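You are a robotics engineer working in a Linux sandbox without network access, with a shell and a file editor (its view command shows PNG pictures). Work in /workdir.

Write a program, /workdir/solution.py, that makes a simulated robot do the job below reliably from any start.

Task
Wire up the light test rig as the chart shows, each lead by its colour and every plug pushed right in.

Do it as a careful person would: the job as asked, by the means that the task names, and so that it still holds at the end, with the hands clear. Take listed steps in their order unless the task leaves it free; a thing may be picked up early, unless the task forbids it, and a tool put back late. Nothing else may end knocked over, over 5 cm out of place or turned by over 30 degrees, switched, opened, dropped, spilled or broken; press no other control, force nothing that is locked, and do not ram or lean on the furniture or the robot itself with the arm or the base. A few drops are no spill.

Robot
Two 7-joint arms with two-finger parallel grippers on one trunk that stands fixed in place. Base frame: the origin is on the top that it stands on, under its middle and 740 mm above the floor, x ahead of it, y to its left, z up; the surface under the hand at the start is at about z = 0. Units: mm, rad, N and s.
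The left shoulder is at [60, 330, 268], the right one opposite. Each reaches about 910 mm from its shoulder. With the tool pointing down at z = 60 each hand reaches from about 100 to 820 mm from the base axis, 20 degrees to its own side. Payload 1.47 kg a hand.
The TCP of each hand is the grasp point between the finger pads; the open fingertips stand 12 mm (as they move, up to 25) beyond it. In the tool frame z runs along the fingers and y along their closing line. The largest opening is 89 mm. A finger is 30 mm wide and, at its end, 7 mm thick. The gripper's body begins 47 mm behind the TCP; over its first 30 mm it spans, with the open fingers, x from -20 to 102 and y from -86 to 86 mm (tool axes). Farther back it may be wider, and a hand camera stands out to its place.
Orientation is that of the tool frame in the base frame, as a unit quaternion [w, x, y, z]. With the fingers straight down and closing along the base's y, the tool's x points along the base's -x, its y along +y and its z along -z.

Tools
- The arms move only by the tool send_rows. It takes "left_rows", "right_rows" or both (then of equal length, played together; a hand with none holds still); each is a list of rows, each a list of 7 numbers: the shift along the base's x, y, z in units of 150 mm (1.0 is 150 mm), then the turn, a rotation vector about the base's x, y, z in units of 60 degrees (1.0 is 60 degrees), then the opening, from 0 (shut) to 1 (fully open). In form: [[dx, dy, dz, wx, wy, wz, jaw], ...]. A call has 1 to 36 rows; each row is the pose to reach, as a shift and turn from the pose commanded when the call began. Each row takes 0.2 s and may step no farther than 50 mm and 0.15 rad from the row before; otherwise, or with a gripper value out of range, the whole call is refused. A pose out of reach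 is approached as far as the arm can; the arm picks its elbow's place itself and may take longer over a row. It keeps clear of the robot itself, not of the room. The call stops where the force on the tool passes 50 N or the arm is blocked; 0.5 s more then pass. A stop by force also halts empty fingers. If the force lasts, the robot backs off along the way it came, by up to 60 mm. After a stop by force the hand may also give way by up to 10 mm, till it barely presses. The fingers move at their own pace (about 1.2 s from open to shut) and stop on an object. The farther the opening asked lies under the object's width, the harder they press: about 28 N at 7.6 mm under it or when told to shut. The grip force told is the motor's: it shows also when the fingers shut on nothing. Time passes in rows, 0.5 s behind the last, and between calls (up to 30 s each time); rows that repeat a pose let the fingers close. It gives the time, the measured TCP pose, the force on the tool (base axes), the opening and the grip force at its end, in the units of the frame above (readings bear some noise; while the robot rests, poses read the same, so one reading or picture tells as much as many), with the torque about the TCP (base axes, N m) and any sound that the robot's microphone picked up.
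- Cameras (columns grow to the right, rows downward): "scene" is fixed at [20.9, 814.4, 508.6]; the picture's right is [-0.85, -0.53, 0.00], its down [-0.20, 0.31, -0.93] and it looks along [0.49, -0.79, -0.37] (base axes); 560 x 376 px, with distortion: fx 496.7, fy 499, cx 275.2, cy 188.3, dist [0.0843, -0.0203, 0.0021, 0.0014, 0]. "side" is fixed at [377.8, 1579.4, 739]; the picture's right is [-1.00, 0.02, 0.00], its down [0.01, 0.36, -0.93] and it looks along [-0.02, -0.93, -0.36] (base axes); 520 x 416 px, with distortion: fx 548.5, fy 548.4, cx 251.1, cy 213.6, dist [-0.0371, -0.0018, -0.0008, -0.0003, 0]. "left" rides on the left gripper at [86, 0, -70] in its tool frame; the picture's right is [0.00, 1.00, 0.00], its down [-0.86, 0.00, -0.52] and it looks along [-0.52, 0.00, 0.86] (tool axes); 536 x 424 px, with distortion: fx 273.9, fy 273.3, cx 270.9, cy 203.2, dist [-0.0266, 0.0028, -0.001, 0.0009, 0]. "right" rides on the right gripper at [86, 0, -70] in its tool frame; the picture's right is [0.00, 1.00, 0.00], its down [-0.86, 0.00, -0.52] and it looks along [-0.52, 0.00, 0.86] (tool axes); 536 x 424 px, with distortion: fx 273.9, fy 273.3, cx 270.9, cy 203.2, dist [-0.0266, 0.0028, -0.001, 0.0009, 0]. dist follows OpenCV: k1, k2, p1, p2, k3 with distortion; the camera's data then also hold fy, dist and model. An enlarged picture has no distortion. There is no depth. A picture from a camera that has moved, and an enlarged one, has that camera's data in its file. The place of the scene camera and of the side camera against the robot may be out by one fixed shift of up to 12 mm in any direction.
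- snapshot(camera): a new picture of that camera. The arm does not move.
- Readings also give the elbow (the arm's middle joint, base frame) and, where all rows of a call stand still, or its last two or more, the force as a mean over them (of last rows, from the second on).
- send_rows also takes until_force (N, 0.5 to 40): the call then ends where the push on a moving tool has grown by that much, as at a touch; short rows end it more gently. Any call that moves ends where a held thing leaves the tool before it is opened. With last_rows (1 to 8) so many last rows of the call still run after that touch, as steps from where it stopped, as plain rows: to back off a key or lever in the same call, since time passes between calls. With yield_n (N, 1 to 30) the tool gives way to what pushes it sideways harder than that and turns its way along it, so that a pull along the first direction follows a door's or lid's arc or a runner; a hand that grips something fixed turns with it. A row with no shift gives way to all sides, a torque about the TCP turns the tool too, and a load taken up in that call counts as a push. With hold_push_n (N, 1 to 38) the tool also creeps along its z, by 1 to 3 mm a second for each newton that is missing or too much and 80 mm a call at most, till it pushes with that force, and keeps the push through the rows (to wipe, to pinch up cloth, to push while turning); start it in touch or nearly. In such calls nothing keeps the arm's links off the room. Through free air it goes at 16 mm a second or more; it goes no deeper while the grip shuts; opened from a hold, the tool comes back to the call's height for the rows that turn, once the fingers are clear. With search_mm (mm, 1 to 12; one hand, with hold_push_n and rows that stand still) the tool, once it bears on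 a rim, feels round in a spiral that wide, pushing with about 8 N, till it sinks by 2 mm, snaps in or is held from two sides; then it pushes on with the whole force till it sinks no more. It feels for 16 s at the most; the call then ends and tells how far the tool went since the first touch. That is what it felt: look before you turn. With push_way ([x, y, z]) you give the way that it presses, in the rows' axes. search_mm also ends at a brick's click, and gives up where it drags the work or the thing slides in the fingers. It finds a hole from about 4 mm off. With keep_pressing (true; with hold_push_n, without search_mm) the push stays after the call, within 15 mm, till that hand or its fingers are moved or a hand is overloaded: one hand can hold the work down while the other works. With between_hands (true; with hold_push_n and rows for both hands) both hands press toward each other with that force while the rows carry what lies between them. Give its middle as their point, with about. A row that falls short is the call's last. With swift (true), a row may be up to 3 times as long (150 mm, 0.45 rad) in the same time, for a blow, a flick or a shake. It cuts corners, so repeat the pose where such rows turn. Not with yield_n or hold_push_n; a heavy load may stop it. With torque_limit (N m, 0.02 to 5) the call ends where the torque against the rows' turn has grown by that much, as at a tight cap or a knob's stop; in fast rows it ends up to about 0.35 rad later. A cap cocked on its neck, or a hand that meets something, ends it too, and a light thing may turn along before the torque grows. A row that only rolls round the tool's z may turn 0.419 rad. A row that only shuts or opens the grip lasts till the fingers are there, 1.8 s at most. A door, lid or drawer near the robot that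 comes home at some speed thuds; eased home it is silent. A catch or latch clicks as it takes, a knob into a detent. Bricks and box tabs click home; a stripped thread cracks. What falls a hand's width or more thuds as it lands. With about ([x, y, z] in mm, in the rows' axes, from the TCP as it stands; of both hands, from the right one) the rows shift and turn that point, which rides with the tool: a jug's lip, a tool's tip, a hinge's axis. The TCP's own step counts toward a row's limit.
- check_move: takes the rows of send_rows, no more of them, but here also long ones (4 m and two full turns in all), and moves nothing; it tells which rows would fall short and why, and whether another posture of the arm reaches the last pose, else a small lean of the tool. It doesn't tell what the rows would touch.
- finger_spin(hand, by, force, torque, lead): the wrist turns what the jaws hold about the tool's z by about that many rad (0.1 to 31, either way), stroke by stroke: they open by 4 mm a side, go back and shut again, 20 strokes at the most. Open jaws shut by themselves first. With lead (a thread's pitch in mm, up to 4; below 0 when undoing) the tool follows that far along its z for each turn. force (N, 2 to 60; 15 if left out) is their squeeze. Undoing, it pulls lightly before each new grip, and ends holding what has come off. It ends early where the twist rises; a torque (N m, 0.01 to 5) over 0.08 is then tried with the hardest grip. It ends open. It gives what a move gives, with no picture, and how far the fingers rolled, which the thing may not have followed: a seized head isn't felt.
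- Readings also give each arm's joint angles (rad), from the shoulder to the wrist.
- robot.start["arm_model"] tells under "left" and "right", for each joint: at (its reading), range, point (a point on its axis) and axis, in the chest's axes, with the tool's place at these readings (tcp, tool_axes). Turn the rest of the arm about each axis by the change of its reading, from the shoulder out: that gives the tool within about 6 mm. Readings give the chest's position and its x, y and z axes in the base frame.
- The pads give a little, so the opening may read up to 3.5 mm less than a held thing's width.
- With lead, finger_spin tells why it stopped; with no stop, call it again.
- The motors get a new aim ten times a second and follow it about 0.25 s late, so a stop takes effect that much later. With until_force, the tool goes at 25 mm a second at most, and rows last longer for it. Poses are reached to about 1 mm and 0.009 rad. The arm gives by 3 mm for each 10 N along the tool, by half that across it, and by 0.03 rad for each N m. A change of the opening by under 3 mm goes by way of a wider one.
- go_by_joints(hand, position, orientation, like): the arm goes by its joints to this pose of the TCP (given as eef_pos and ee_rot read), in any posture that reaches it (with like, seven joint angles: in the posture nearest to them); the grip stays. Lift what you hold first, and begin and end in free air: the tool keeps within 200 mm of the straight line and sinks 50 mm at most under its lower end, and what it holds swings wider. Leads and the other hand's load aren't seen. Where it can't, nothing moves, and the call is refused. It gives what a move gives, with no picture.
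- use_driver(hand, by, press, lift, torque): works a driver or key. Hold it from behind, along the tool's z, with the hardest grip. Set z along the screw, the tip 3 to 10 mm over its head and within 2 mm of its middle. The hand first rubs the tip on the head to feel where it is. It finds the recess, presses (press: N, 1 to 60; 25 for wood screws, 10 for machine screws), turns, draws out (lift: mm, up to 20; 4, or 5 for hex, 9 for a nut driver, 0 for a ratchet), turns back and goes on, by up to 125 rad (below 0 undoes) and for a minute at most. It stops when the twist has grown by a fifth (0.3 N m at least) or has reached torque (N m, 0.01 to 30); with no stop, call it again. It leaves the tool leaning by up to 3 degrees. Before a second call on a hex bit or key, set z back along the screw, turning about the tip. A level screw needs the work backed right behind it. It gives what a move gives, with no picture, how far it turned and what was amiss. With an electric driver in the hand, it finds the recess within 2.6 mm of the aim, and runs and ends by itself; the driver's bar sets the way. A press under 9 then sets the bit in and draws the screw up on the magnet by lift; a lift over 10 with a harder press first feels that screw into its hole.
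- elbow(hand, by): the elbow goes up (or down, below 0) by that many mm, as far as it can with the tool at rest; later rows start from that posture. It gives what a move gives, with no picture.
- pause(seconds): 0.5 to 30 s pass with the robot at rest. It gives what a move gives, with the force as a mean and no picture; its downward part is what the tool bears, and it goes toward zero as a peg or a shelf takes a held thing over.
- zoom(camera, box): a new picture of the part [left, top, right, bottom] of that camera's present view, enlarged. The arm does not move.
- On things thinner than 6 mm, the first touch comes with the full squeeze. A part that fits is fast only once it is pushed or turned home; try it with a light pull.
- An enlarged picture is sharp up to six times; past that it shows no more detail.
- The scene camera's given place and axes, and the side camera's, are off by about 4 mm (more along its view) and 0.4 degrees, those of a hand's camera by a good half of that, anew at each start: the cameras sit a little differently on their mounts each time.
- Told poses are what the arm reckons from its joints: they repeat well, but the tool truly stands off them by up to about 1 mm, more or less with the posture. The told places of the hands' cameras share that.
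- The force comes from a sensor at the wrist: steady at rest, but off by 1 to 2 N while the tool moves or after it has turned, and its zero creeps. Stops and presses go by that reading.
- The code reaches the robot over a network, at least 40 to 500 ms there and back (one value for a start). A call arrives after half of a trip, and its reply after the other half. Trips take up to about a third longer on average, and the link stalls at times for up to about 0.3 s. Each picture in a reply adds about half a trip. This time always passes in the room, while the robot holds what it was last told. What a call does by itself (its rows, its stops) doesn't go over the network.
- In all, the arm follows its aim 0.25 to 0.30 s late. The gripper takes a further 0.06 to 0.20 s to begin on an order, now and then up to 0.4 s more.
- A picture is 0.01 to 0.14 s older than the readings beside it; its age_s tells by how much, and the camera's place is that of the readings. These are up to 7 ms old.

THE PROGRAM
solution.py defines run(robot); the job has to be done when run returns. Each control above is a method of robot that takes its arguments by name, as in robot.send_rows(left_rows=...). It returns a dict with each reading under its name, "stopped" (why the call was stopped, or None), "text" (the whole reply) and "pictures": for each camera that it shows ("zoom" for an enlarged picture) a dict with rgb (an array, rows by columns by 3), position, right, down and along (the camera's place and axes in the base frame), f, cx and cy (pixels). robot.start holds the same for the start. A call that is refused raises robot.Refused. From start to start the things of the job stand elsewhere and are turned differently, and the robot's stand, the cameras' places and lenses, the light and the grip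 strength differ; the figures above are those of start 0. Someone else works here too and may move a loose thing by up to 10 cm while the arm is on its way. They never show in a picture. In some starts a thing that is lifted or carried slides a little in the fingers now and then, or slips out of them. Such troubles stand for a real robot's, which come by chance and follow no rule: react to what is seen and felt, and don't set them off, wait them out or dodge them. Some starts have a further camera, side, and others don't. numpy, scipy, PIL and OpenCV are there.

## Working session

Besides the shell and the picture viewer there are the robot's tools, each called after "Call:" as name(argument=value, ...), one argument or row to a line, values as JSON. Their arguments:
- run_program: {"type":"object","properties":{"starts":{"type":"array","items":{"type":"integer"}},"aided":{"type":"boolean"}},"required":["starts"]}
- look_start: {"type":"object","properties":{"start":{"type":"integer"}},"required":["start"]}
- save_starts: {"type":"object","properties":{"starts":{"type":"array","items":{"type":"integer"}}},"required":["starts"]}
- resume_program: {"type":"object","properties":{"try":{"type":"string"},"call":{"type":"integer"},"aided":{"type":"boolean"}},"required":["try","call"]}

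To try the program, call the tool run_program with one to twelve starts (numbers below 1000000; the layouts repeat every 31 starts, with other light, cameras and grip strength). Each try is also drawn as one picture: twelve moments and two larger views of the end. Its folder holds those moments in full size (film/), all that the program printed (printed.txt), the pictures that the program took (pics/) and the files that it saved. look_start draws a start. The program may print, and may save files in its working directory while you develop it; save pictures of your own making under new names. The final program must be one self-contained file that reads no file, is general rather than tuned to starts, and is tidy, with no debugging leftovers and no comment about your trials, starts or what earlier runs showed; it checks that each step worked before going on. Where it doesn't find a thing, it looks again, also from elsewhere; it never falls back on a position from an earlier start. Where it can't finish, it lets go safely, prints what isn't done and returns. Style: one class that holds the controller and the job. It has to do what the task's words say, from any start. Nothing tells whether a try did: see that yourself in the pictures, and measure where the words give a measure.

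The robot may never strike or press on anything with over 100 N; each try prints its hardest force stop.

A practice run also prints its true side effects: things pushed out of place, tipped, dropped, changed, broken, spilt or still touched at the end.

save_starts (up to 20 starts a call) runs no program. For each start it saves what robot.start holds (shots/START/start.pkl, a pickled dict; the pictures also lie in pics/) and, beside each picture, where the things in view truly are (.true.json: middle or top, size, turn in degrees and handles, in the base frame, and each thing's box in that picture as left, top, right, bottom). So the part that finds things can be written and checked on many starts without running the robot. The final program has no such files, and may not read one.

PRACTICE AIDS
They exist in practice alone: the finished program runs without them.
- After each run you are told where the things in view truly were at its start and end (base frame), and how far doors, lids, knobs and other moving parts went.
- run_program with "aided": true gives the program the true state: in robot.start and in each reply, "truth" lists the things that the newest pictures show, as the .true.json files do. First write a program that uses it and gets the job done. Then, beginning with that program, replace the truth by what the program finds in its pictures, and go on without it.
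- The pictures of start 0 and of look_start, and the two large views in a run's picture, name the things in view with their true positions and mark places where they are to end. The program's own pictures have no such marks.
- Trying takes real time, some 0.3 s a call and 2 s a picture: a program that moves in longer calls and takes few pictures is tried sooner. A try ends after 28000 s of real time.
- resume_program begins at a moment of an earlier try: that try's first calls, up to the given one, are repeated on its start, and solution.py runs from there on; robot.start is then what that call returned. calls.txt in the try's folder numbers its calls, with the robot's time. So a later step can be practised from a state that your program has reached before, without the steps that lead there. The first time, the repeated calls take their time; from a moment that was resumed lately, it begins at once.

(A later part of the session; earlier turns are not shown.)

```bash
cd /workdir && cat dev/p4.py
```

```text
    # ------------------------------------------------------------------ planning

    @staticmethod
    def pin_way(tilt):
        """Where the pin of a plug that was pinched with this tilt points, in the tool frame."""
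        return np.array([-np.cos(np.radians(tilt)), 0.0, np.sin(np.radians(tilt))])

    def holding(self, hold, centre, yaw, roll):
        """The pose that puts the held point at centre."""
        pose = np.r_[centre, yaw, hold.tilt, roll]
        return self.shifted(pose, -self.frame(pose)[1] @ hold.offset)

    def crowding(self, bench, colour, pose, radius):
        """The leads that lie where the fingertips come down about a thing of this colour and radius, and for each
        whether it may lie across the thing: it touches that, and has been lifted or shows on both its sides.
        Near the rig a lead may hang in the air, and then it shows farther ahead than it is."""
        ahead, found = 17 + np.clip((130 + self.depth(pose[:3])) / 4, 0, 20), {}
        for name, points in bench.covered.items():
            along, across = self.offsets(points, pose[:3], pose[3]).T
            gaps = abs(across) - radius
            beside = (gaps > (5 if name == colour else 2)) & (gaps < 11 + 0.45 * radius) & (abs(along) < 37)
            under = beside & (along > -17) & (along < (ahead if self.plugged(name) else 17))
            if under.sum() > 7:
                both_sides = min((across[beside] > 0).sum(), (across[beside] < 0).sum()) > 5
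                found[name] = gaps[under].min() < 7 and (name in self.lifted or both_sides)
        return found

    @staticmethod
    def sure_plugs(bench):
        return [plug for plug in bench.plugs if plug.score > 0.78]

    def hemmed_in(self, bench, plug, pose):
        """Whether another plug is in the way of the fingers."""
        others = [(other.point, other.yaw) for other in self.sure_plugs(bench)
                  if np.linalg.norm(other.point - plug.point) > 10]
        others += [(socket.point - 22 * self.face.inward, self.face.yaw) for socket in self.wiring if socket.seated]
        return any(np.all(abs(self.offsets(point + length * self.heading(yaw), pose[:3], pose[3])) < (19, 25))
                   for point, yaw in others for length in range(-20, 21, 5))

    def pinches(self, bench, plug, length=BARREL_BEYOND_GRIP, bearing=0):
        """The grips on a lying plug's barrel that there is room for, the most upright first. The plug's middle is
        a length beyond the grip, its yaw a bearing from the hand's. The fingertips stay above what lies beside it."""
        upright = np.r_[plug.point - length * self.heading(plug.yaw), plug.yaw - bearing, 0, 0]
        crowd = self.crowding(bench, plug.colour, upright, BARREL_RADIUS)
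        if self.hemmed_in(bench, plug, upright) or any(crowd.values()):
            return
        floor = 2 * CABLE_RADIUS * bool(crowd)
        for roll in ROLLS[:1] if floor else ROLLS:
            tilt, lean = 2 if floor else max(TILT - abs(roll) / 2, 0), np.radians(abs(roll))
            lowest = (TIP_BEYOND_GRIP + 0.2 * tilt) * np.cos(lean) + (PINCH_OPEN / 2 + 6.5) * np.sin(lean)
            shallower = (lowest + floor + 0.8 - BARREL_RADIUS) / np.cos(lean)
            hold = Item(offset=length * self.heading(bearing)[0] * self.pin_way(tilt) + [0, 0, shallower], tilt=tilt)
            pose = self.holding(hold, plug.point, upright[3], roll)
            if self.fits(pose, PINCH_OPEN):
                yield Item(plug=plug, pose=pose, hold=hold, length=length, bearing=bearing, take=self.pinch_plug)

    def times_tried(self, grip):
        return sum(np.linalg.norm(grip.pose[:3] - pose[:3]) < max(6, grip.length / 4) for pose in self.tried)

    def fetches(self, hand, grip):
        return self.descents(hand, [self.drawn_back(grip.pose, HOVER), grip.pose], PINCH_OPEN)

    def plugged(self, colour):
        """The sockets that hold a plug of this lead."""
        return [socket for socket in self.wiring if socket.colour == colour and socket.seated]

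    def span(self, colour):
        """How far apart a lead's sockets are."""
        return np.ptp([socket.point @ self.face.along for socket in self.wiring if socket.colour == colour])

    def tether(self, colour, length, start):
        """A test that a lead, taken up at start and a length from its loose plug, does not tug at its other end."""
        slack = max(SHORT_LEAD - 120, self.span(colour) + 90) - length
        reaches = [(socket.point, max(slack, 12 + np.linalg.norm(start - socket.point)))
                   for socket in self.plugged(colour)]
        return lambda pose: all(np.linalg.norm(pose[:3] - anchor) < reach for anchor, reach in reaches)

    def before_socket(self, hold, socket, standoff, roll):
        """The pose that holds the plug's pin a standoff in front of a socket. An upright hand leans back a little,
        as much as it gives way in the push."""
        pin = Item(offset=hold.offset + (BARREL_HALF + PIN_LENGTH[socket.colour]) * self.pin_way(hold.tilt),
                   tilt=np.clip(TILT, hold.tilt, hold.tilt + GIVE))
        return self.holding(pin, socket.point - standoff * self.face.inward, self.face.yaw, roll)

    def route_to_socket(self, hand, hold, socket, after=None):
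        """A way to lift a pinched plug and bring it to where the camera sees its socket past the fingers."""
        start = self.pose(hand) if after is None else after.end
        allowed = self.tether(socket.colour, 0, start[:3])
        lift = [self.drawn_back(start, 55)] if start[2] < HOVER else []
        near_side = np.copysign(47, (start[:3] - socket.point) @ self.face.along) * self.face.along
        for roll, side in itertools.product(SOCKET_ROLLS, (near_side, -near_side)):
            near, home = (self.before_socket(hold, socket, gap, roll) for gap in (6, -PIN_LENGTH[socket.colour]))
            above = self.shifted(near, 32 * UP - 8 * self.face.inward)
            lookout = self.shifted(above, side)
            path = self.fits(home, PINCH_OPEN) and self.route(hand, [lookout], 14, after, lift, allowed)
            push = path and self.route(hand, [above, near, home], PINCH_OPEN, path, direct=True)
            if push and self.steadiness(push.joints) > (0.4 if after is None else 0.47):
                path.cost += abs(roll) / 2
                return path
        return None

    def plans(self, hand, bench, plug, socket):
        """The ways for a hand to pinch a plug and bring it to a socket, the most upright pinch first."""
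        for grip in self.pinches(bench, plug):
            fetch = None
            for fetch in self.fetches(hand, grip) if self.times_tried(grip) < 2 else []:
                carry = self.route_to_socket(hand, grip.hold, socket, fetch)
                if carry:
                    yield Item(hand=hand, grip=grip, socket=socket, fetch=fetch, twin=None,
                               cost=fetch.cost / 3 + carry.cost + 2 * abs(grip.pose[5]))
            if fetch:
                return

    def plan_plugging(self, bench, lead):
        """The cheapest way for either hand to bring one of a lead's plugs to one of its sockets, or None.
        The outer socket goes first, as only one hand may reach it, and the lead's ends had better not cross.
        A twin plug that lies too near the rig for the hands is hoisted away from there on the way."""
        def side(thing, pair, yaw):
            return (thing.point - np.mean([one.point for one in pair], axis=0)) @ self.heading(yaw + 90)

        def cost(plan):
            plug, socket = plan.grip.plug, plan.socket
            crossed = side(plug, lead.plugs, plug.yaw) * side(socket, lead.sockets, self.face.yaw) < 0
            stranded = plan.twin is not None and not self.route_to_hoist(bench, plan, plan.fetch)
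            return plan.cost - 0.4 * abs(socket.point[1]) + 15 * crossed + 60 * stranded

        plans = [plan for hand, plug, socket in itertools.product(HANDS, lead.plugs, lead.sockets)
                 for plan in itertools.islice(self.plans(hand, bench, plug, socket), 1)]
        for plan, twin in itertools.product(plans, lead.plugs):
            if twin is not plan.grip.plug and self.depth(twin.point) > -CRAMPED:
                plan.twin = twin
        return min(plans, key=cost, default=None)

    def covers(self, colour, plug):
        """How likely a lead's loop, once both its ends are in, is to lie across a loose plug of another lead."""
        ends = [(socket.point - plug.point) @ self.face.along for socket in self.wiring if socket.colour == colour]
        aside, before = max(min(ends), -max(ends)), -self.depth(plug.point)
        return np.clip((60 - aside) / 40, 0, 1) * np.clip((LOOP_REACH - before) / 120, 0, 1)

    def leads(self, bench):
        """The colour, loose plugs and free sockets of each unfinished lead, in the order of the work: a lead that is
        begun, then those whose plugs the others would cover, and last a long one, which sweeps the bench.
        One that has made no headway waits for the others."""
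        leads = []
        for colour in COLOURS:
            sockets = [socket for socket in self.free_sockets() if socket.colour == colour]
            plugs = [plug for plug in bench.plugs if plug.colour == colour][:len(sockets)]
            if sockets:
                rank = (self.rounds[colour] // 7, len(sockets), self.span(colour) > LOOP_REACH)
                leads.append(Item(colour=colour, plugs=plugs, sockets=sockets, rank=rank))

        def risk(order):
            return sum(self.covers(first.colour, plug) + 10 * (first.rank > later.rank)
                       for first, later in itertools.combinations(order, 2) for plug in later.plugs)

        return min(itertools.permutations(leads), key=risk)

    # ------------------------------------------------------------------ plugging in

    def lower_onto(self, hand, pose):
        """Bring the open fingers down to a pose, gently at the end. Gives how far above it they were stopped."""
        self.follow(hand, self.route(hand, [self.drawn_back(pose, 18)], self.opening[hand], direct=True))
        self.nudge(hand, pose, pace=4, until_force=5)
        return self.pose(hand)[2] - pose[2]

    def shut(self, hand):
        self.set_opening(hand, 0.0)
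        return self.state[hand + "_gripper_width"]

    def see_plug(self, hand, plug):
        """Look again at the plug under the hand, which may have been moved meanwhile. Gives it and its surroundings."""
        view = self.look(hand, plug.point, 45)
        patch = self.find_leads(view, plug.point - 60, (120, 120))
        self.note("hover", *[(p.colour, p.point[:2], p.yaw, p.score) for p in patch.plugs])
        for seen in patch.plugs:
            if (seen.colour == plug.colour and np.linalg.norm(seen.point - plug.point) < 14
                    and abs(self.wrap(seen.yaw - plug.yaw)) < 25):
                return self.refine_plug(view, seen), patch
        raise Setback(f"the {plug.colour} plug is not where it was seen")

    def pinch_plug(self, hand, grip):
        """From above a plug, come down and pinch its barrel. Gives the hold."""
        plug, patch = self.see_plug(hand, grip.plug)
        poses = [pinch.pose for pinch in self.pinches(patch, plug, grip.length, grip.bearing)]
        pose = min(poses, key=lambda pose: abs(pose[5] - grip.pose[5]), default=None)
        self.note("pinch", pose)
        if pose is None or self.lower_onto(hand, pose) > 3:
            raise Setback(f"something is in the fingers' way beside the {plug.colour} plug")
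        if abs(pose[5]) > 6:
            self.set_opening(hand, 17.0)
            self.nudge(hand, self.drawn_back(pose, -3.5), pace=1, until_force=4)
        if not 12 < self.shut(hand) < 15.2:
            raise Setback(f"the fingers did not close on the {plug.colour} plug alone")
        offset = (plug.point - self.pose(hand)[:3]) @ self.tool(hand)[1]
        return Item(offset=offset * [1, 0, 1], tilt=self.pose(hand)[4])

    def settle(self, hand, pose):
        """Go to a nearby pose and take out what the arm falls short of it."""
        aim = pose
        for _ in range(3):
            stop = self.nudge(hand, aim, pace=12)
            if stop:
                raise Setback(stop)
            error = pose[:3] - self.pose(hand)[:3]
            if np.linalg.norm(np.cross(error, self.face.inward)) < 0.5:
                return
            aim = self.shifted(aim, 0.9 * error)

    def check_hold(self, hand, hold):
        """The hold as it is now, or None if the plug has slid too far to be pushed in."""
        if self.state[hand + "_gripper_width"] < 10:
            raise Setback("the plug slipped out of the fingers")
        hold = self.see_hold(hand, hold)
        proud = hold.offset @ self.pin_way(hold.tilt)
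        return hold if hold.found > 0.3 and 3 < proud < 13 and -6 < hold.tilt < 32 else None

    def insert(self, hand, hold, socket, force):
        """Line the held plug up with its socket and push it in. Gives whether it snapped home."""
        roll = self.pose(hand)[5]
        point, found = self.see_socket(hand, socket)
        if found < 0.35:
            self.nudge(hand, self.shifted(self.pose(hand), 20 * UP - 20 * self.face.inward))
            point, found = self.see_socket(hand, socket)
        if found > 0.35:
            socket.point = point - self.depth(point) * self.face.inward
        near, home = (self.before_socket(hold, socket, gap, roll) for gap in (3, -PIN_LENGTH[socket.colour]))
        if not self.fits(home, 2 * BARREL_RADIUS):
            return False
        self.nudge(hand, self.shifted(near, 15 * UP - 5 * self.face.inward))
        self.settle(hand, near)
        self.send(hand, [self.pose_of(*self.aim[hand])] * 8, hold_push_n=force, push_way=self.face.inward.tolist(),
                  search_mm=4)
        self.note("pushed", self.sounds()[-1:] == ["snap"], (self.pose(hand) - near)[0] - 3, self.pose(hand) - near)
        if self.sounds()[-1:] == ["snap"]:
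            return True
        gone = (self.pose(hand) - near)[:3] @ self.face.inward
        self.nudge(hand, self.shifted(self.pose(hand), -(gone + 8) * self.face.inward), pace=4)
        return False

    def seated_pinch(self, socket, roll):
        """The grip on the plug in a socket."""
        hold = Item(offset=BARREL_BEYOND_GRIP * self.pin_way(TILT) - [0, 0, 1], tilt=TILT)
        pose = self.before_socket(hold, socket, -PIN_LENGTH[socket.colour], roll)
        plug = Item(colour=socket.colour, point=socket.point)
        return Item(plug=plug, pose=pose, hold=hold, length=BARREL_BEYOND_GRIP, bearing=0, take=self.draw_out)

    def press_home(self, hand, socket, pose):
        """From above a socket, feel whether it holds a plug, and press that in until it goes no farther."""
        if self.lower_onto(hand, pose) < 5:
            socket.seated = self.shut(hand) > 10
            if socket.seated:
                self.nudge(hand, self.shifted(pose, 16 * self.face.inward), pace=1.2, until_force=14)
            self.note("pressed", socket.number, socket.seated, self.pose(hand)[0] - pose[0])
            self.set_opening(hand, PINCH_OPEN)
        self.nudge(hand, self.drawn_back(pose, 45))

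    def draw_out(self, hand, grip):
        """From above a lead's one plugged-in end, pinch the plug and pull it out. Gives the hold."""
        if self.lower_onto(hand, grip.pose) > 5:
            raise Setback(f"something is in the fingers' way at the {grip.plug.colour} plug's socket")
        self.shut(hand)
        self.plugged(grip.plug.colour)[0].seated = False
        self.nudge(hand, self.shifted(grip.pose, -30 * self.face.inward), pace=3)
        self.popped = False
        if self.state[hand + "_gripper_width"] < 10:
            raise Setback(f"the {grip.plug.colour} plug is not in the fingers")
        return grip.hold

    def plug_in(self, hand, hold, socket):
        """Carry the held plug to its socket and push it in, with the hand leaning as the plug lies in it.
        Gives whether it is in."""
        for force in PUSH_FORCES:
            carry = hold and not socket.seated and self.route_to_socket(hand, hold, socket)
            if not carry:
                break
            self.follow(hand, carry)
            planned, hold = hold, self.check_hold(hand, hold)
            if hold and abs(hold.tilt - planned.tilt) < 7:
                socket.seated = self.insert(hand, hold, socket, force)
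        return socket.seated

    # ------------------------------------------------------------------ laying a plug in the clear

    @staticmethod
    def lengths_along(cable, origin):
        """How far along a cable each of its points is from an origin; the way may skip short hidden pieces."""
        tree = cKDTree(np.vstack([origin, cable])[:, :2])
        steps = tree.sparse_distance_matrix(tree, 45).tocsr()
        steps.data += 2 * np.maximum(steps.data - 18, 0)
        return dijkstra(steps, indices=0)[1:]

    def cable_grips(self, bench, plug):
        """Grips on a plug's cable, nearest first."""
        cable = bench.covered[plug.colour]
        for other in self.sure_plugs(bench):
            cable = cable[np.linalg.norm(cable - other.point, axis=1) > 20]
        lengths = 25 + self.lengths_along(cable, plug.point - 25 * self.heading(plug.yaw))
        places = [Item(point=point, yaw=0, score=-length) for point, length in zip(cable, lengths) if 46 < length < 300]
        for place in self.distinct(places, 9):
            piece = cable[np.linalg.norm(cable - place.point, axis=1) < 11]
            for yaw in self.yaw_of(np.linalg.svd(piece - piece.mean(axis=0))[2][0]) + np.array([0, 180]):
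                pose = np.r_[piece.mean(axis=0)[:2], TIP_BEYOND_GRIP - 1, yaw, 0, 0]
                if len(piece) > 7 and not self.crowding(bench, plug.colour, pose, CABLE_RADIUS):
                    yield Item(plug=plug, pose=pose, length=-place.score, take=self.pinch_cable,
                               bearing=self.yaw_of(plug.point - pose[:3]) - yaw)

    def grips(self, bench, plug):
        """Grips to move a plug by. Those at its nose come last, as they hook a lead that lies across its tail."""
        def on_barrel(*lengths):
            for length, bearing in itertools.product(lengths, (0, 180)):
                yield from itertools.islice(self.pinches(bench, plug, length, bearing), 3)

        return itertools.chain(on_barrel(BARREL_BEYOND_GRIP), self.cable_grips(bench, plug), on_barrel(*NOSE_GRIPS))

    def free_spots(self, bench, plug, length, room):
        """Spots to lay a plug on with a length of cable behind it, best first:
        with room around them, close by, well away from the rig and in both hands' reach."""
        along, depths = self.face.along, np.arange(45 + room, 300, 15)
        spots = self.grid(self.face.point, -self.face.inward, depths, along, np.arange(-390, 391, 15))
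        spots = spots[self.on_open_bench(spots + (room + 25) * along) & self.on_open_bench(spots - 150 * along)]
        clutter = [points for colour, points in bench.covered.items() if colour != plug.colour]
        clutter += [other.point + np.outer([-25, 0, 25], self.heading(other.yaw)) for other in bench.plugs]
        scores = (8 * np.minimum(cKDTree(np.vstack(clutter)).query(spots)[0], room)
                  - np.linalg.norm(spots - plug.point, axis=1)
                  - 2 * np.maximum(110 + room + self.depth(spots), 0)
                  - 2 * np.maximum(abs(spots[:, 1]) - 180, 0) - 3 * np.maximum(200 + length - spots[:, 0], 0))
        allowed = self.tether(plug.colour, 0, plug.point)
        return self.distinct([Item(point=spot, yaw=0, score=score) for spot, score in zip(spots, scores)
                              if allowed(spot + 40 * UP)], 25)[:12]

    def route_to_clearing(self, hand, bench, grip, yaw, after=None):
        """A way to lift a held lead and lay it so that its plug trails onto a free spot with a given yaw."""
        start = self.pose(hand) if after is None else after.end
        allowed, length = self.tether(grip.plug.colour, grip.length, start[:3]), grip.length
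        for spot in self.free_spots(bench, grip.plug, length, 45):
            end = np.r_[spot.point - length * self.heading(yaw) + 11 * UP, yaw - grip.bearing, start[4], 0]
            top = np.r_[spot.point - min(length, 30) * self.heading(yaw) + (length / 2 + 55) * UP, end[3:]]
            path = self.on_open_bench(end[:3]) and self.route(hand, [top, end], PINCH_OPEN, after,
                                                              [self.drawn_back(start, 45)], allowed)
            if path:
                return path
        return None

    def lay_down(self, hand, bench, grip):
        """Lay the held lead's plug on a free spot, pointing at the rig if the hand can turn that far."""
        paths = (self.route_to_clearing(hand, bench, grip, self.face.yaw + turn) for turn in LAYING_TURNS)
        path = next(filter(None, paths), None)
        self.follow(hand, path, legs=-1, until_force=7)
        self.lower_onto(hand, path.end)

    def plan_clearing(self, bench, lead, far):
        """An untried way to lay a lead's plug in the clear, by a grip near it or far from it; None if there is none."""
        for plug in lead.plugs:
            grips = (grip for grip in self.grips(bench, plug) if (grip.length > 80) == far)
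            plans = (Item(hand=hand, grip=grip, socket=None, fetch=fetch, twin=None)
                     for grip in grips if not self.times_tried(grip)
                     for hand in HANDS for fetch in itertools.islice(self.fetches(hand, grip), 1))
            for turn, plan in itertools.product(LAYING_TURNS, itertools.islice(plans, 20)):
                if self.route_to_clearing(plan.hand, bench, plan.grip, self.face.yaw + turn, plan.fetch):
                    return plan
        return None

    def route_to_hoist(self, bench, plan, after=None):
        """A way to lift a lead by the held plug until its twin hangs over a free spot, and to let that down there."""
        hand, start = plan.hand, self.pose(plan.hand) if after is None else after.end
        bench = Item(covered=bench.covered, plugs=[plug for plug in bench.plugs if plug.colour != plan.twin.colour])
        for spot, yaw in itertools.product(self.free_spots(bench, plan.twin, 0, 75), (start[3], 60, -60, 0)):
            goals = [np.r_[spot.point + 45 * self.heading(yaw) + (SHORT_LEAD + height) * UP, yaw, start[4], 0]
                     for height in (-40, 50, -30)]
            path = self.route(hand, goals, 14, after, [self.drawn_back(start, 55)])
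            if path and self.route_to_socket(hand, plan.grip.hold, plan.socket, path):
                if after is None: self.note("hoist", plan.twin.point, spot.point, yaw)
                return path
        return None

    def plan_hoisting(self, lead):
        """A way to draw out a lead's one plugged-in end, so as to hoist the other from where it cannot be taken,
        or cannot be found after several looks."""
        for socket, roll, hand in itertools.product(self.plugged(lead.colour), SOCKET_ROLLS, HANDS):
            grip = self.seated_pinch(socket, roll)
            unseen = [Item(colour=lead.colour, point=socket.point - 150 * self.face.inward)] * (self.idle > 2)
            for twin in lead.plugs + unseen if self.times_tried(grip) < 2 else []:
                for fetch in self.fetches(hand, grip):
                    return Item(hand=hand, grip=grip, socket=socket, fetch=fetch, twin=twin)
        return None

    def pinch_cable(self, hand, grip):
        """From above a plug's cable, come down and pinch it."""
        pose, colour, self.opening[hand] = grip.pose, grip.plug.colour, CABLE_OPEN
        patch = self.find_leads(self.look(hand, pose[:3], 40), pose[:3] - 40, (80, 80))
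        cable = self.offsets(patch.covered[colour], pose[:3], pose[3])
        cable = cable[np.all(abs(cable) < (14, 11), axis=1)]
        if len(cable) < 8:
            raise Setback(f"the {colour} lead is not where it was seen")
        pose = self.shifted(pose, cable[:, 1].mean() * self.heading(pose[3] + 90))
        if set(self.crowding(patch, colour, pose, CABLE_RADIUS)) - {colour} or self.lower_onto(hand, pose) > 4:
            raise Setback(f"something is in the fingers' way beside the {colour} lead")
        if not 1 < self.shut(hand) < 6:
            raise Setback(f"the fingers did not close on the {colour} lead alone")

    # ------------------------------------------------------------------ the job

    def press_all(self, sockets):
        """Go along these sockets, note which hold a plug and press each plug home."""
        for socket in sockets:
            for hand, roll in itertools.product(HANDS[::1 if socket.point[1] > 0 else -1], SOCKET_ROLLS):
                pose = self.seated_pinch(socket, roll).pose
                path = self.approach(hand, [self.drawn_back(pose, 45), pose], PINCH_OPEN)
                if path:
                    self.opening[hand] = PINCH_OPEN
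                    self.follow(hand, path, legs=-1)
                    self.press_home(hand, socket, pose)
                    break

    def let_go(self):
        """Set down whatever a hand still holds and take both hands clear."""
        for hand in sorted(HANDS, key=lambda hand: self.pose(hand)[2]):
            if self.opening[hand] == 0:
                pose = self.pose(hand)
                back = np.clip(70 + self.depth(pose[:3]), 0, 30) * self.face.inward
                if self.state[hand + "_gripper_width"] > 1 and pose[2] > 20:
                    self.nudge(hand, self.shifted(pose, (15 - pose[2]) * UP - back), until_force=9)
                self.set_opening(hand, PINCH_OPEN)
            self.park(hand)

    def study_rig(self):
        self.idle += 1
        for hand in HANDS:
            self.calibrate(hand)
        self.find_face()
        self.find_sockets()
        self.read_chart()
        self.idle = 0

    def carry_out(self, bench, plan):
        """Fetch a plug and plug it in; if that is not planned or does not work out, lay it in the clear."""
        hand, grip = plan.hand, plan.grip
        self.note("plan" if plan.socket else "clear", hand, grip.plug.colour, grip.plug.point, plan.fetch.end, plan.socket.number if plan.socket else (grip.length, grip.bearing), getattr(plan, "cost", 0))
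        self.tried.append(grip.pose)
        self.opening[hand] = PINCH_OPEN
        self.follow(hand, plan.fetch, legs=-1)
        hold = grip.take(hand, grip)
        self.lifted.add(grip.plug.colour)
        hoist = plan.twin and self.route_to_hoist(bench, plan)
        if hoist:
            self.follow(hand, hoist, legs=-2)
            self.move(hand, hoist.end, hoist.waypoints[-2:], pace=8)
        if not (plan.socket and self.plug_in(hand, hold, plan.socket)):
            self.lay_down(hand, bench, grip)
        self.set_opening(hand, PINCH_OPEN)

    def handle_a_lead(self):
        """Plug in the next plug, or get it into the clear first. Gives whether anything could be done."""
        bench = self.survey_bench(0.45 * (self.idle % 3))
        for lead in self.leads(bench):
            self.rounds[lead.colour] += 1
            plan = (self.plan_plugging(bench, lead) or self.plan_clearing(bench, lead, far=False)
                    or self.plan_hoisting(lead) or self.plan_clearing(bench, lead, far=True))
            if plan:
                self.idle = 0
                self.carry_out(bench, plan)
                return True
        return False

    def free_sockets(self):
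        return [socket for socket in self.wiring if not socket.seated]

    def step(self):
        """Do the next thing that the job needs. Gives whether the job is done."""
        self.let_go()
        if not self.wiring:
            self.study_rig()
        elif self.popped or not self.free_sockets():
            self.popped = False
            self.press_all([socket for socket in self.wiring if socket.seated])
            self.let_go()
            return not self.free_sockets() and not self.popped
        elif not self.handle_a_lead():
            self.idle += 1
            self.tried.clear()
            self.note("idle", self.idle)
            if self.idle == 3:
                self.press_all(self.wiring)
        return False

    def attempt(self, action):
        try:
            return action()
        except (Setback, self.robot.Refused) as setback:
            print(f"Setback: {setback}.")
            self.note("SETBACK", setback)
            return False

    def work(self):
        for _ in range(MOST_STEPS):
            if self.attempt(self.step) or self.idle > 5:
                break
        self.attempt(self.let_go)
        if not self.wiring:
            print("Not done: no lead is plugged in, as the sockets and the chart could not be made out.")
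        for socket in self.free_sockets():
            print(f"Not done: the {socket.colour} plug is not in socket {socket.number} from the left.")

    def note(self, *what):
        pass
```

```bash
cd /workdir && sed -n '225,256p' runs/028_start166/log.txt | cut -c1-420; echo ......; sed -n '376,400p' runs/028_start166/log.txt | cut -c1-300; cat dev/m.py; ls runs/028_start166/pics | sed -n '1,400p' | tr '\n' ' ' | cut -c1-3000
```

```text
#165 zoom left pinch_cable 
   * SETBACK something is in the fingers' way beside the blue lead
#166 t=336.6 (612) left park<let_go n=13 [233.2 31.1 548.0 114.8 -0.4 -0.09] F[0.5 0.10 -0.4] w13.6 q[0.9 -0.10 0.20 1.1 0.00 2.1 -0.10] 
#167 t=340.4 (614) left swing<park<let_go n=0 [288.5 271.7 571.0 8.4 -18.0 0.05] F[0.20 -0.20 -0.3] w13.6 q[0.4 -0.10 -0.20 0.9 0.10 2.6 -2.7] 
#168 t=341.6 (616) left swing<survey_bench n=0 [288.4 271.5 571.0 8.2 -18.0 0.03] F[0.3 0.10 -0.5] w13.6 q[0.4 -0.10 -0.20 0.9 0.10 2.6 -2.7] 
#169 zoom left survey_bench 
#170 t=343.9 (619) left swing<park<survey_bench n=0 [288.4 271.5 571.0 8.2 -18.0 0.03] F[0.20 0.10 -0.20] w13.6 q[0.4 -0.10 -0.20 0.9 0.10 2.6 -2.7] 
#171 zoom right survey_bench 
   * bench (blue [278.0 -27.5] 110.00 1.52) (black [188.0 46.0] 115.00 1.18) (black [224.0 -6.5] 130.00 0.89)
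   * plan right blue [454.5 -340.1 42.0] [433.6 -340.1 41.0 -0.04 6.0 0.00] 9 0
#172 t=352.2 (626) right swing n=0 [391.3 -286.6 562.5 28.9 -3.0 -11.3] F[0.8 0.9 -0.3] w25.2 q[-0.9 -0.20 0.9 1.1 -0.00 2.1 2.6] 
#173 t=354.9 (628) right  n=10 [423.0 -340.3 140.3 0.2 5.8 -0.13] F[-0.20 0.20 -0.10] w25.2 q[-0.9 -0.5 0.8 2.6 0.5 0.9 2.7] 
#174 t=356.0 (628) right lower_onto<draw_out n=2 [431.8 -339.7 58.8 -0.12 5.8 -0.11] F[0.3 0.4 -0.10] w25.2 q 
#175 t=357.6 (629) right lower_onto<draw_out n=5 [434.2 -340.2 41.8 -0.2 5.8 -0.2] F[-0.10 -0.10 -0.10] w25.2 q 
#176 t=359.1 (631) right set_opening<shut<draw_out n=1 [434.0 -339.6 40.6 -0.2 5.8 -0.10] F[3.5 -0.3 -0.10] w13.6 q 
#177 t=362.0 (636) right draw_out n=11 [404.3 -340.2 41.2 -0.2 6.0 -0.2] F[0.10 0.10 0.00] w13.6 q[-1.0 -0.20 1.0 2.8 0.5 0.4 2.8] ['heard: pop']
   * hoist [278.0 -27.5 6.9] [274.8 75.1 0.00] 60
#178 t=366.4 (645) right  n=15 [298.2 114.2 360.6 60.0 6.1 0.3] F[1.0 1.6 -1.4] w13.6 q[-0.7 -0.4 1.4 1.6 0.5 1.5 2.8] 
#179 t=371.7 (652) right  n=23 [298.1 113.6 369.4 59.9 5.9 -0.3] F[1.3 1.4 -1.2] w13.6 q[-0.7 -0.4 1.4 1.6 0.5 1.5 2.8] 
#180 t=374.8 (657) right  n=12 [405.6 -293.1 72.5 -0.00 6.1 0.00] F[-0.20 0.20 -0.3] w13.6 q[-0.9 -0.4 1.1 2.7 0.6 0.6 2.8] 
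#181 zoom right see_hold<check_hold [('blue plug', [415.0, -293.0, 74.0], 81.0, 93)]
   * hold [-7.0 0.00 -0.3] [1.2 -0.02 -0.5 -3.1] 0.71
#182 zoom right see_socket<insert [('blue plug', [415.0, -293.0, 74.0], 81.0, 93)]
   * socket 9 [454.5 -340.1 42.0] [450.7 -338.5 45.7] 0.66
#183 t=376.8 (661) right insert n=3 [410.9 -340.3 54.1 -0.3 5.5 -0.10] F[-0.10 0.20 0.00] w13.6 q 
#184 t=377.9 (663) right settle<insert n=2 [415.6 -340.1 39.2 -0.3 5.4 -0.10] F[0.00 0.10 0.10] w13.6 q 
#185 t=382.8 (671) right insert n=8 [437.4 -339.6 40.4 -0.00 -2.1 0.00] F[-1.6 -1.0 -3.6] w13.2 q[-1.9 -0.20 1.9 2.5 0.3 0.6 2.9] ['heard: snap', 'stops so far: 1, the hardest at 55 N', 'stopped in row 8 (right hand): the force on the tool passed its limit at 55 N (the readings are from after the']
   * pushed True 18.54 [21.5 0.6 1.2 0.04 -7.4 0.00]
#186 t=384.9 (674) right set_opening n=1 [437.8 -340.6 40.5 -0.12 -1.8 0.2] F[-2.6 -2.4 0.20] w24.8 q 
#187 t=393.6 (680) right retrace<park<let_go n=36 [296.8 114.2 404.9 60.2 5.7 -0.15] F[1.1 1.4 -1.0] w25.2 q[-0.8 -0.4 1.5 1.4 0.4 1.6 2.9] 
#188 t=401.4 (684) right retrace<park<let_go n=36 [431.6 -340.5 70.1 -0.01 5.8 -0.2] F[-0.10 0.10 -0.20] w25.2 q[-1.0 -0.20 1.0 2.7 0.4 0.5 2.8] 
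#189 t=404.7 (686) right retrace<park<let_go n=13 [390.8 -286.1 563.0 29.2 -3.2 -11.4] F[0.4 1.1 -0.20] w25.2 q[-0.9 -0.20 0.9 1.1 -0.00 2.1 2.6] 
......
#279 t=638.4 (1056) left swing<park<let_go n=0 [287.7 270.7 570.9 8.4 -18.1 0.05] F[-0.20 0.20 -0.10] w13.6 q[0.20 -0.10 -0.00 0.9 0.20 2.6 -2.8] 
#280 zoom left survey_bench 
#281 zoom right survey_bench 
   * bench (blue [321.5 -116.0] 90.00 1.38)
   * plan left blue [321.5 -116.0 6.9] [321.5 -123.1 7.5 90.0 6.0 0.00] 8 20.00
#282 t=645.1 (1068) left swing n=0 [222.7 24.8 548.9 89.8 -0.16 -0.16] F[0.10 0.20 0.00] w13.6 q[0.9 -0.10 0.20 1.1 0.00 2.1 -0.5] 
#283 t=648.1 (1071) left  n=11 [321.3 -133.0 106.6 90.1 6.1 -0.09] F[0.4 0.20 -0.4] w25.6 q[0.9 0.4 0.20 1.8 -0.10 1.0 -0.4] 
#284 zoom left see_plug<pinch_plug [('blue plug', [322.0, -114.0, 7.0], -1.0, 90)]
   * hover (blue [323.0 -111.5] 85.00 1.12)
   * refine blue [323.0 -111.5 6.9] 85.00 1.12 [1.4 -3.3 -1.1 3.8] 0.46
   * pinch [324.3 -122.5 7.5 88.8 6.0 0.00]
#285 t=650.0 (1076) left lower_onto<pinch_plug n=3 [324.1 -124.3 25.0 89.0 6.3 -0.11] F[0.00 0.4 -0.10] w25.6 q 
#286 t=651.7 (1081) left lower_onto<pinch_plug n=5 [324.2 -122.0 7.4 89.0 6.2 -0.11] F[0.10 0.10 0.6] w25.6 q 
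#287 t=653.2 (1085) left set_opening<shut<pinch_plug n=1 [324.9 -122.6 7.5 89.0 6.3 -0.11] F[0.00 0.6 0.4] w13.6 q 
#288 t=656.9 (1102) left  n=15 [406.3 -178.1 71.2 0.5 6.0 0.4] F[-0.9 8.5 -2.3] w13.6 q[0.7 0.6 0.4 1.6 -0.4 0.9 -1.9] 
#289 zoom left see_hold<check_hold [('blue plug', [415.0, -178.0, 71.0], 88.0, 90)]
   * hold [-7.0 0.00 1.4] [-1.1 0.16 -0.07 -0.4] 0.60
#290 zoom left see_socket<insert [('blue plug', [415.0, -178.0, 71.0], 89.0, 90)]
   * socket 8 [454.5 -230.2 42.0] [451.1 -228.6 44.5] 0.70
#291 t=658.9 (1113) left insert n=3 [419.9 -203.5 43.3 2.2 5.6 3.6] F[-5.2 41.5 -1.2] w13.6 q 
#292 t=660.1 (1119) left settle<insert n=3 [420.4 -198.9 32.3 2.0 4.9 4.6] F[-3.3 20.5 0.6] w13.6 q ['stops so far: 2, the hardest at 55 N', 'stopped in row 3 (left hand): the force on the tool passed its limit at 54 N (the readings are from after the ']
   * SETBACK stopped in row 3 (left hand): the force on the tool passed its limit at 54 N (the readings are from after the stop); the commanded pose is now the measured one
#293 t=662.2 (1128) left let_go n=2 [393.8 -200.8 17.5 2.0 5.5 4.1] F[0.8 16.6 2.3] w13.6 q 
#294 t=665.0 (1140) left set_opening<let_go n=1 [397.9 -192.8 15.5 2.7 5.6 5.3] F[-0.20 1.9 0.20] w24.8 q 
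#295 t=668.8 (1148) left park<let_go n=15 [221.9 12.0 552.2 1.3 -0.03 -2.5] F[0.4 0.5 -0.3] w24.4 q[0.6 -0.10 0.4 1.1 0.10 2.1 -2.1] 
# usage: m.py cols scale run:start:n ... ; n = picture number, or Ln / Rn = last left/right survey at or before n, Fn = overlay
import sys,glob,re,os
sys.path.insert(0,'/workdir/tmp'); from mont import mont
fs=[]
for a in sys.argv[3:]:
    r,s,ns=a.split(':'); d=f'/workdir/runs/{r}_start{s}'
    for n in ns.split(','):
        if n[0] in 'LR':
            c=[int(m) for m in re.findall(r'#(\d+) zoom %s survey'%('left' if n[0]=='L' else 'right'),open(d+'/log.txt').read()) if int(m)<=int(n[1:])]
            f=f'{d}/v{c[-1]:03d}.png'
        elif n[0]=='F': f=(glob.glob(f'{d}/f{int(n[1:]):03d}_*')+[''])[0]
        else: f=f'{d}/v{int(n):03d}.png'
        if os.path.exists(f): fs.append(f)
        else: print('missing',a,n)
mont(fs,int(sys.argv[1]),'/workdir/tmp/a.png',float(sys.argv[2]))
000_left.json 000_left.png 000_right.json 000_right.png 000_scene.json 000_scene.png 000_side.json 000_side.png 007_left.json 007_left.png 010_left.json 010_left.png 013_right.json 013_right.png 015_right.json 015_right.png 018_left.json 018_left.png 019_right.json 019_right.png 022_zoom.json 022_zoom.png 023_zoom.json 023_zoom.png 024_zoom.json 024_zoom.png 027_zoom.json 027_zoom.png 028_zoom.json 028_zoom.png 029_zoom.json 029_zoom.png 031_zoom.json 031_zoom.png 036_zoom.json 036_zoom.png 039_zoom.json 039_zoom.png 043_zoom.json 043_zoom.png 050_zoom.json 050_zoom.png 051_zoom.json 051_zoom.png 060_zoom.json 060_zoom.png 061_zoom.json 061_zoom.png 065_zoom.json 065_zoom.png 072_zoom.json 072_zoom.png 073_zoom.json 073_zoom.png 082_zoom.json 082_zoom.png 084_zoom.json 084_zoom.png 089_zoom.json 089_zoom.png 098_zoom.json 098_zoom.png 099_zoom.json 099_zoom.png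 110_zoom.json 110_zoom.png 111_zoom.json 111_zoom.png 115_zoom.json 115_zoom.png 127_zoom.json 127_zoom.png 128_zoom.json 128_zoom.png 131_zoom.json 131_zoom.png 137_zoom.json 137_zoom.png 138_zoom.json 138_zoom.png 147_zoom.json 147_zoom.png 148_zoom.json 148_zoom.png 152_zoom.json 152_zoom.png 160_zoom.json 160_zoom.png 161_zoom.json 161_zoom.png 172_zoom.json 172_zoom.png 173_zoom.json 173_zoom.png 185_zoom.json 185_zoom.png 186_zoom.json 186_zoom.png 194_zoom.json 194_zoom.png 195_zoom.json 195_zoom.png 198_zoom.json 198_zoom.png 203_zoom.json 203_zoom.png 205_zoom.json 205_zoom.png 216_zoom.json 216_zoom.png 217_zoom.json 217_zoom.png 230_zoom.json 230_zoom.png 233_zoom.json 233_zoom.png 238_zoom.json 238_zoom.png 242_zoom.json 242_zoom.png 244_zoom.json 244_zoom.png 249_zoom.json 249_zoom.png 254_zoom.json 254_zoom.png 255_zoom.json 255_zoom.png 264_zoom.json 264_zoom.png 265_zoom.json 265_zoom.png 268_zoom.json 268_zoom.png 279_zoom.json 279_zoom.png 280_zoom.json 280_zoom.png 283_zoom.json 283_zoom.png 289_zoom.json 289_zoom.png 290_zoom.json 290_zoom.png 298_zoom.json 298_zoom.png 300_zoom.json 300_zoom.png 303_zoom.json 303_zoom.png 308_zoom.json 308_zoom.png 310_zoom.json 310_zoom.png 313_zoom.json 313_zoom.png 316_zoom.json 316_zoom.png 317_zoom.json 317_zoom.png 321_zoom.json 321_zoom.png 324_zoom.json 324_zoom.png 325_zoom.json 325_zoom.png 328_zoom.json 328_zoom.png 333_zoom.json 333_zoom.png 334_zoom.json 334_zoom.png 344_zoom.json 344_zoom.png 345_zoom.json 345_zoom.png 349_zoom.json 349_zoom.png 352_zoom.json 352_zoom.png 353_zoom.json 353_zoom.png 356_zoom.json 356_zoom.png 367_zoom.json 367_zoom.png 368_zoom.json 368_zoom.png 371_zoom.json 371_zoom.png 382_zoom.json 382_zoom.png 384_zoom.json 384_zoom.png 388_zoom.json 388_zoom.png 393_zoom.json 393_zoom.png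 394_zoom.json 394_zoom.png 
```

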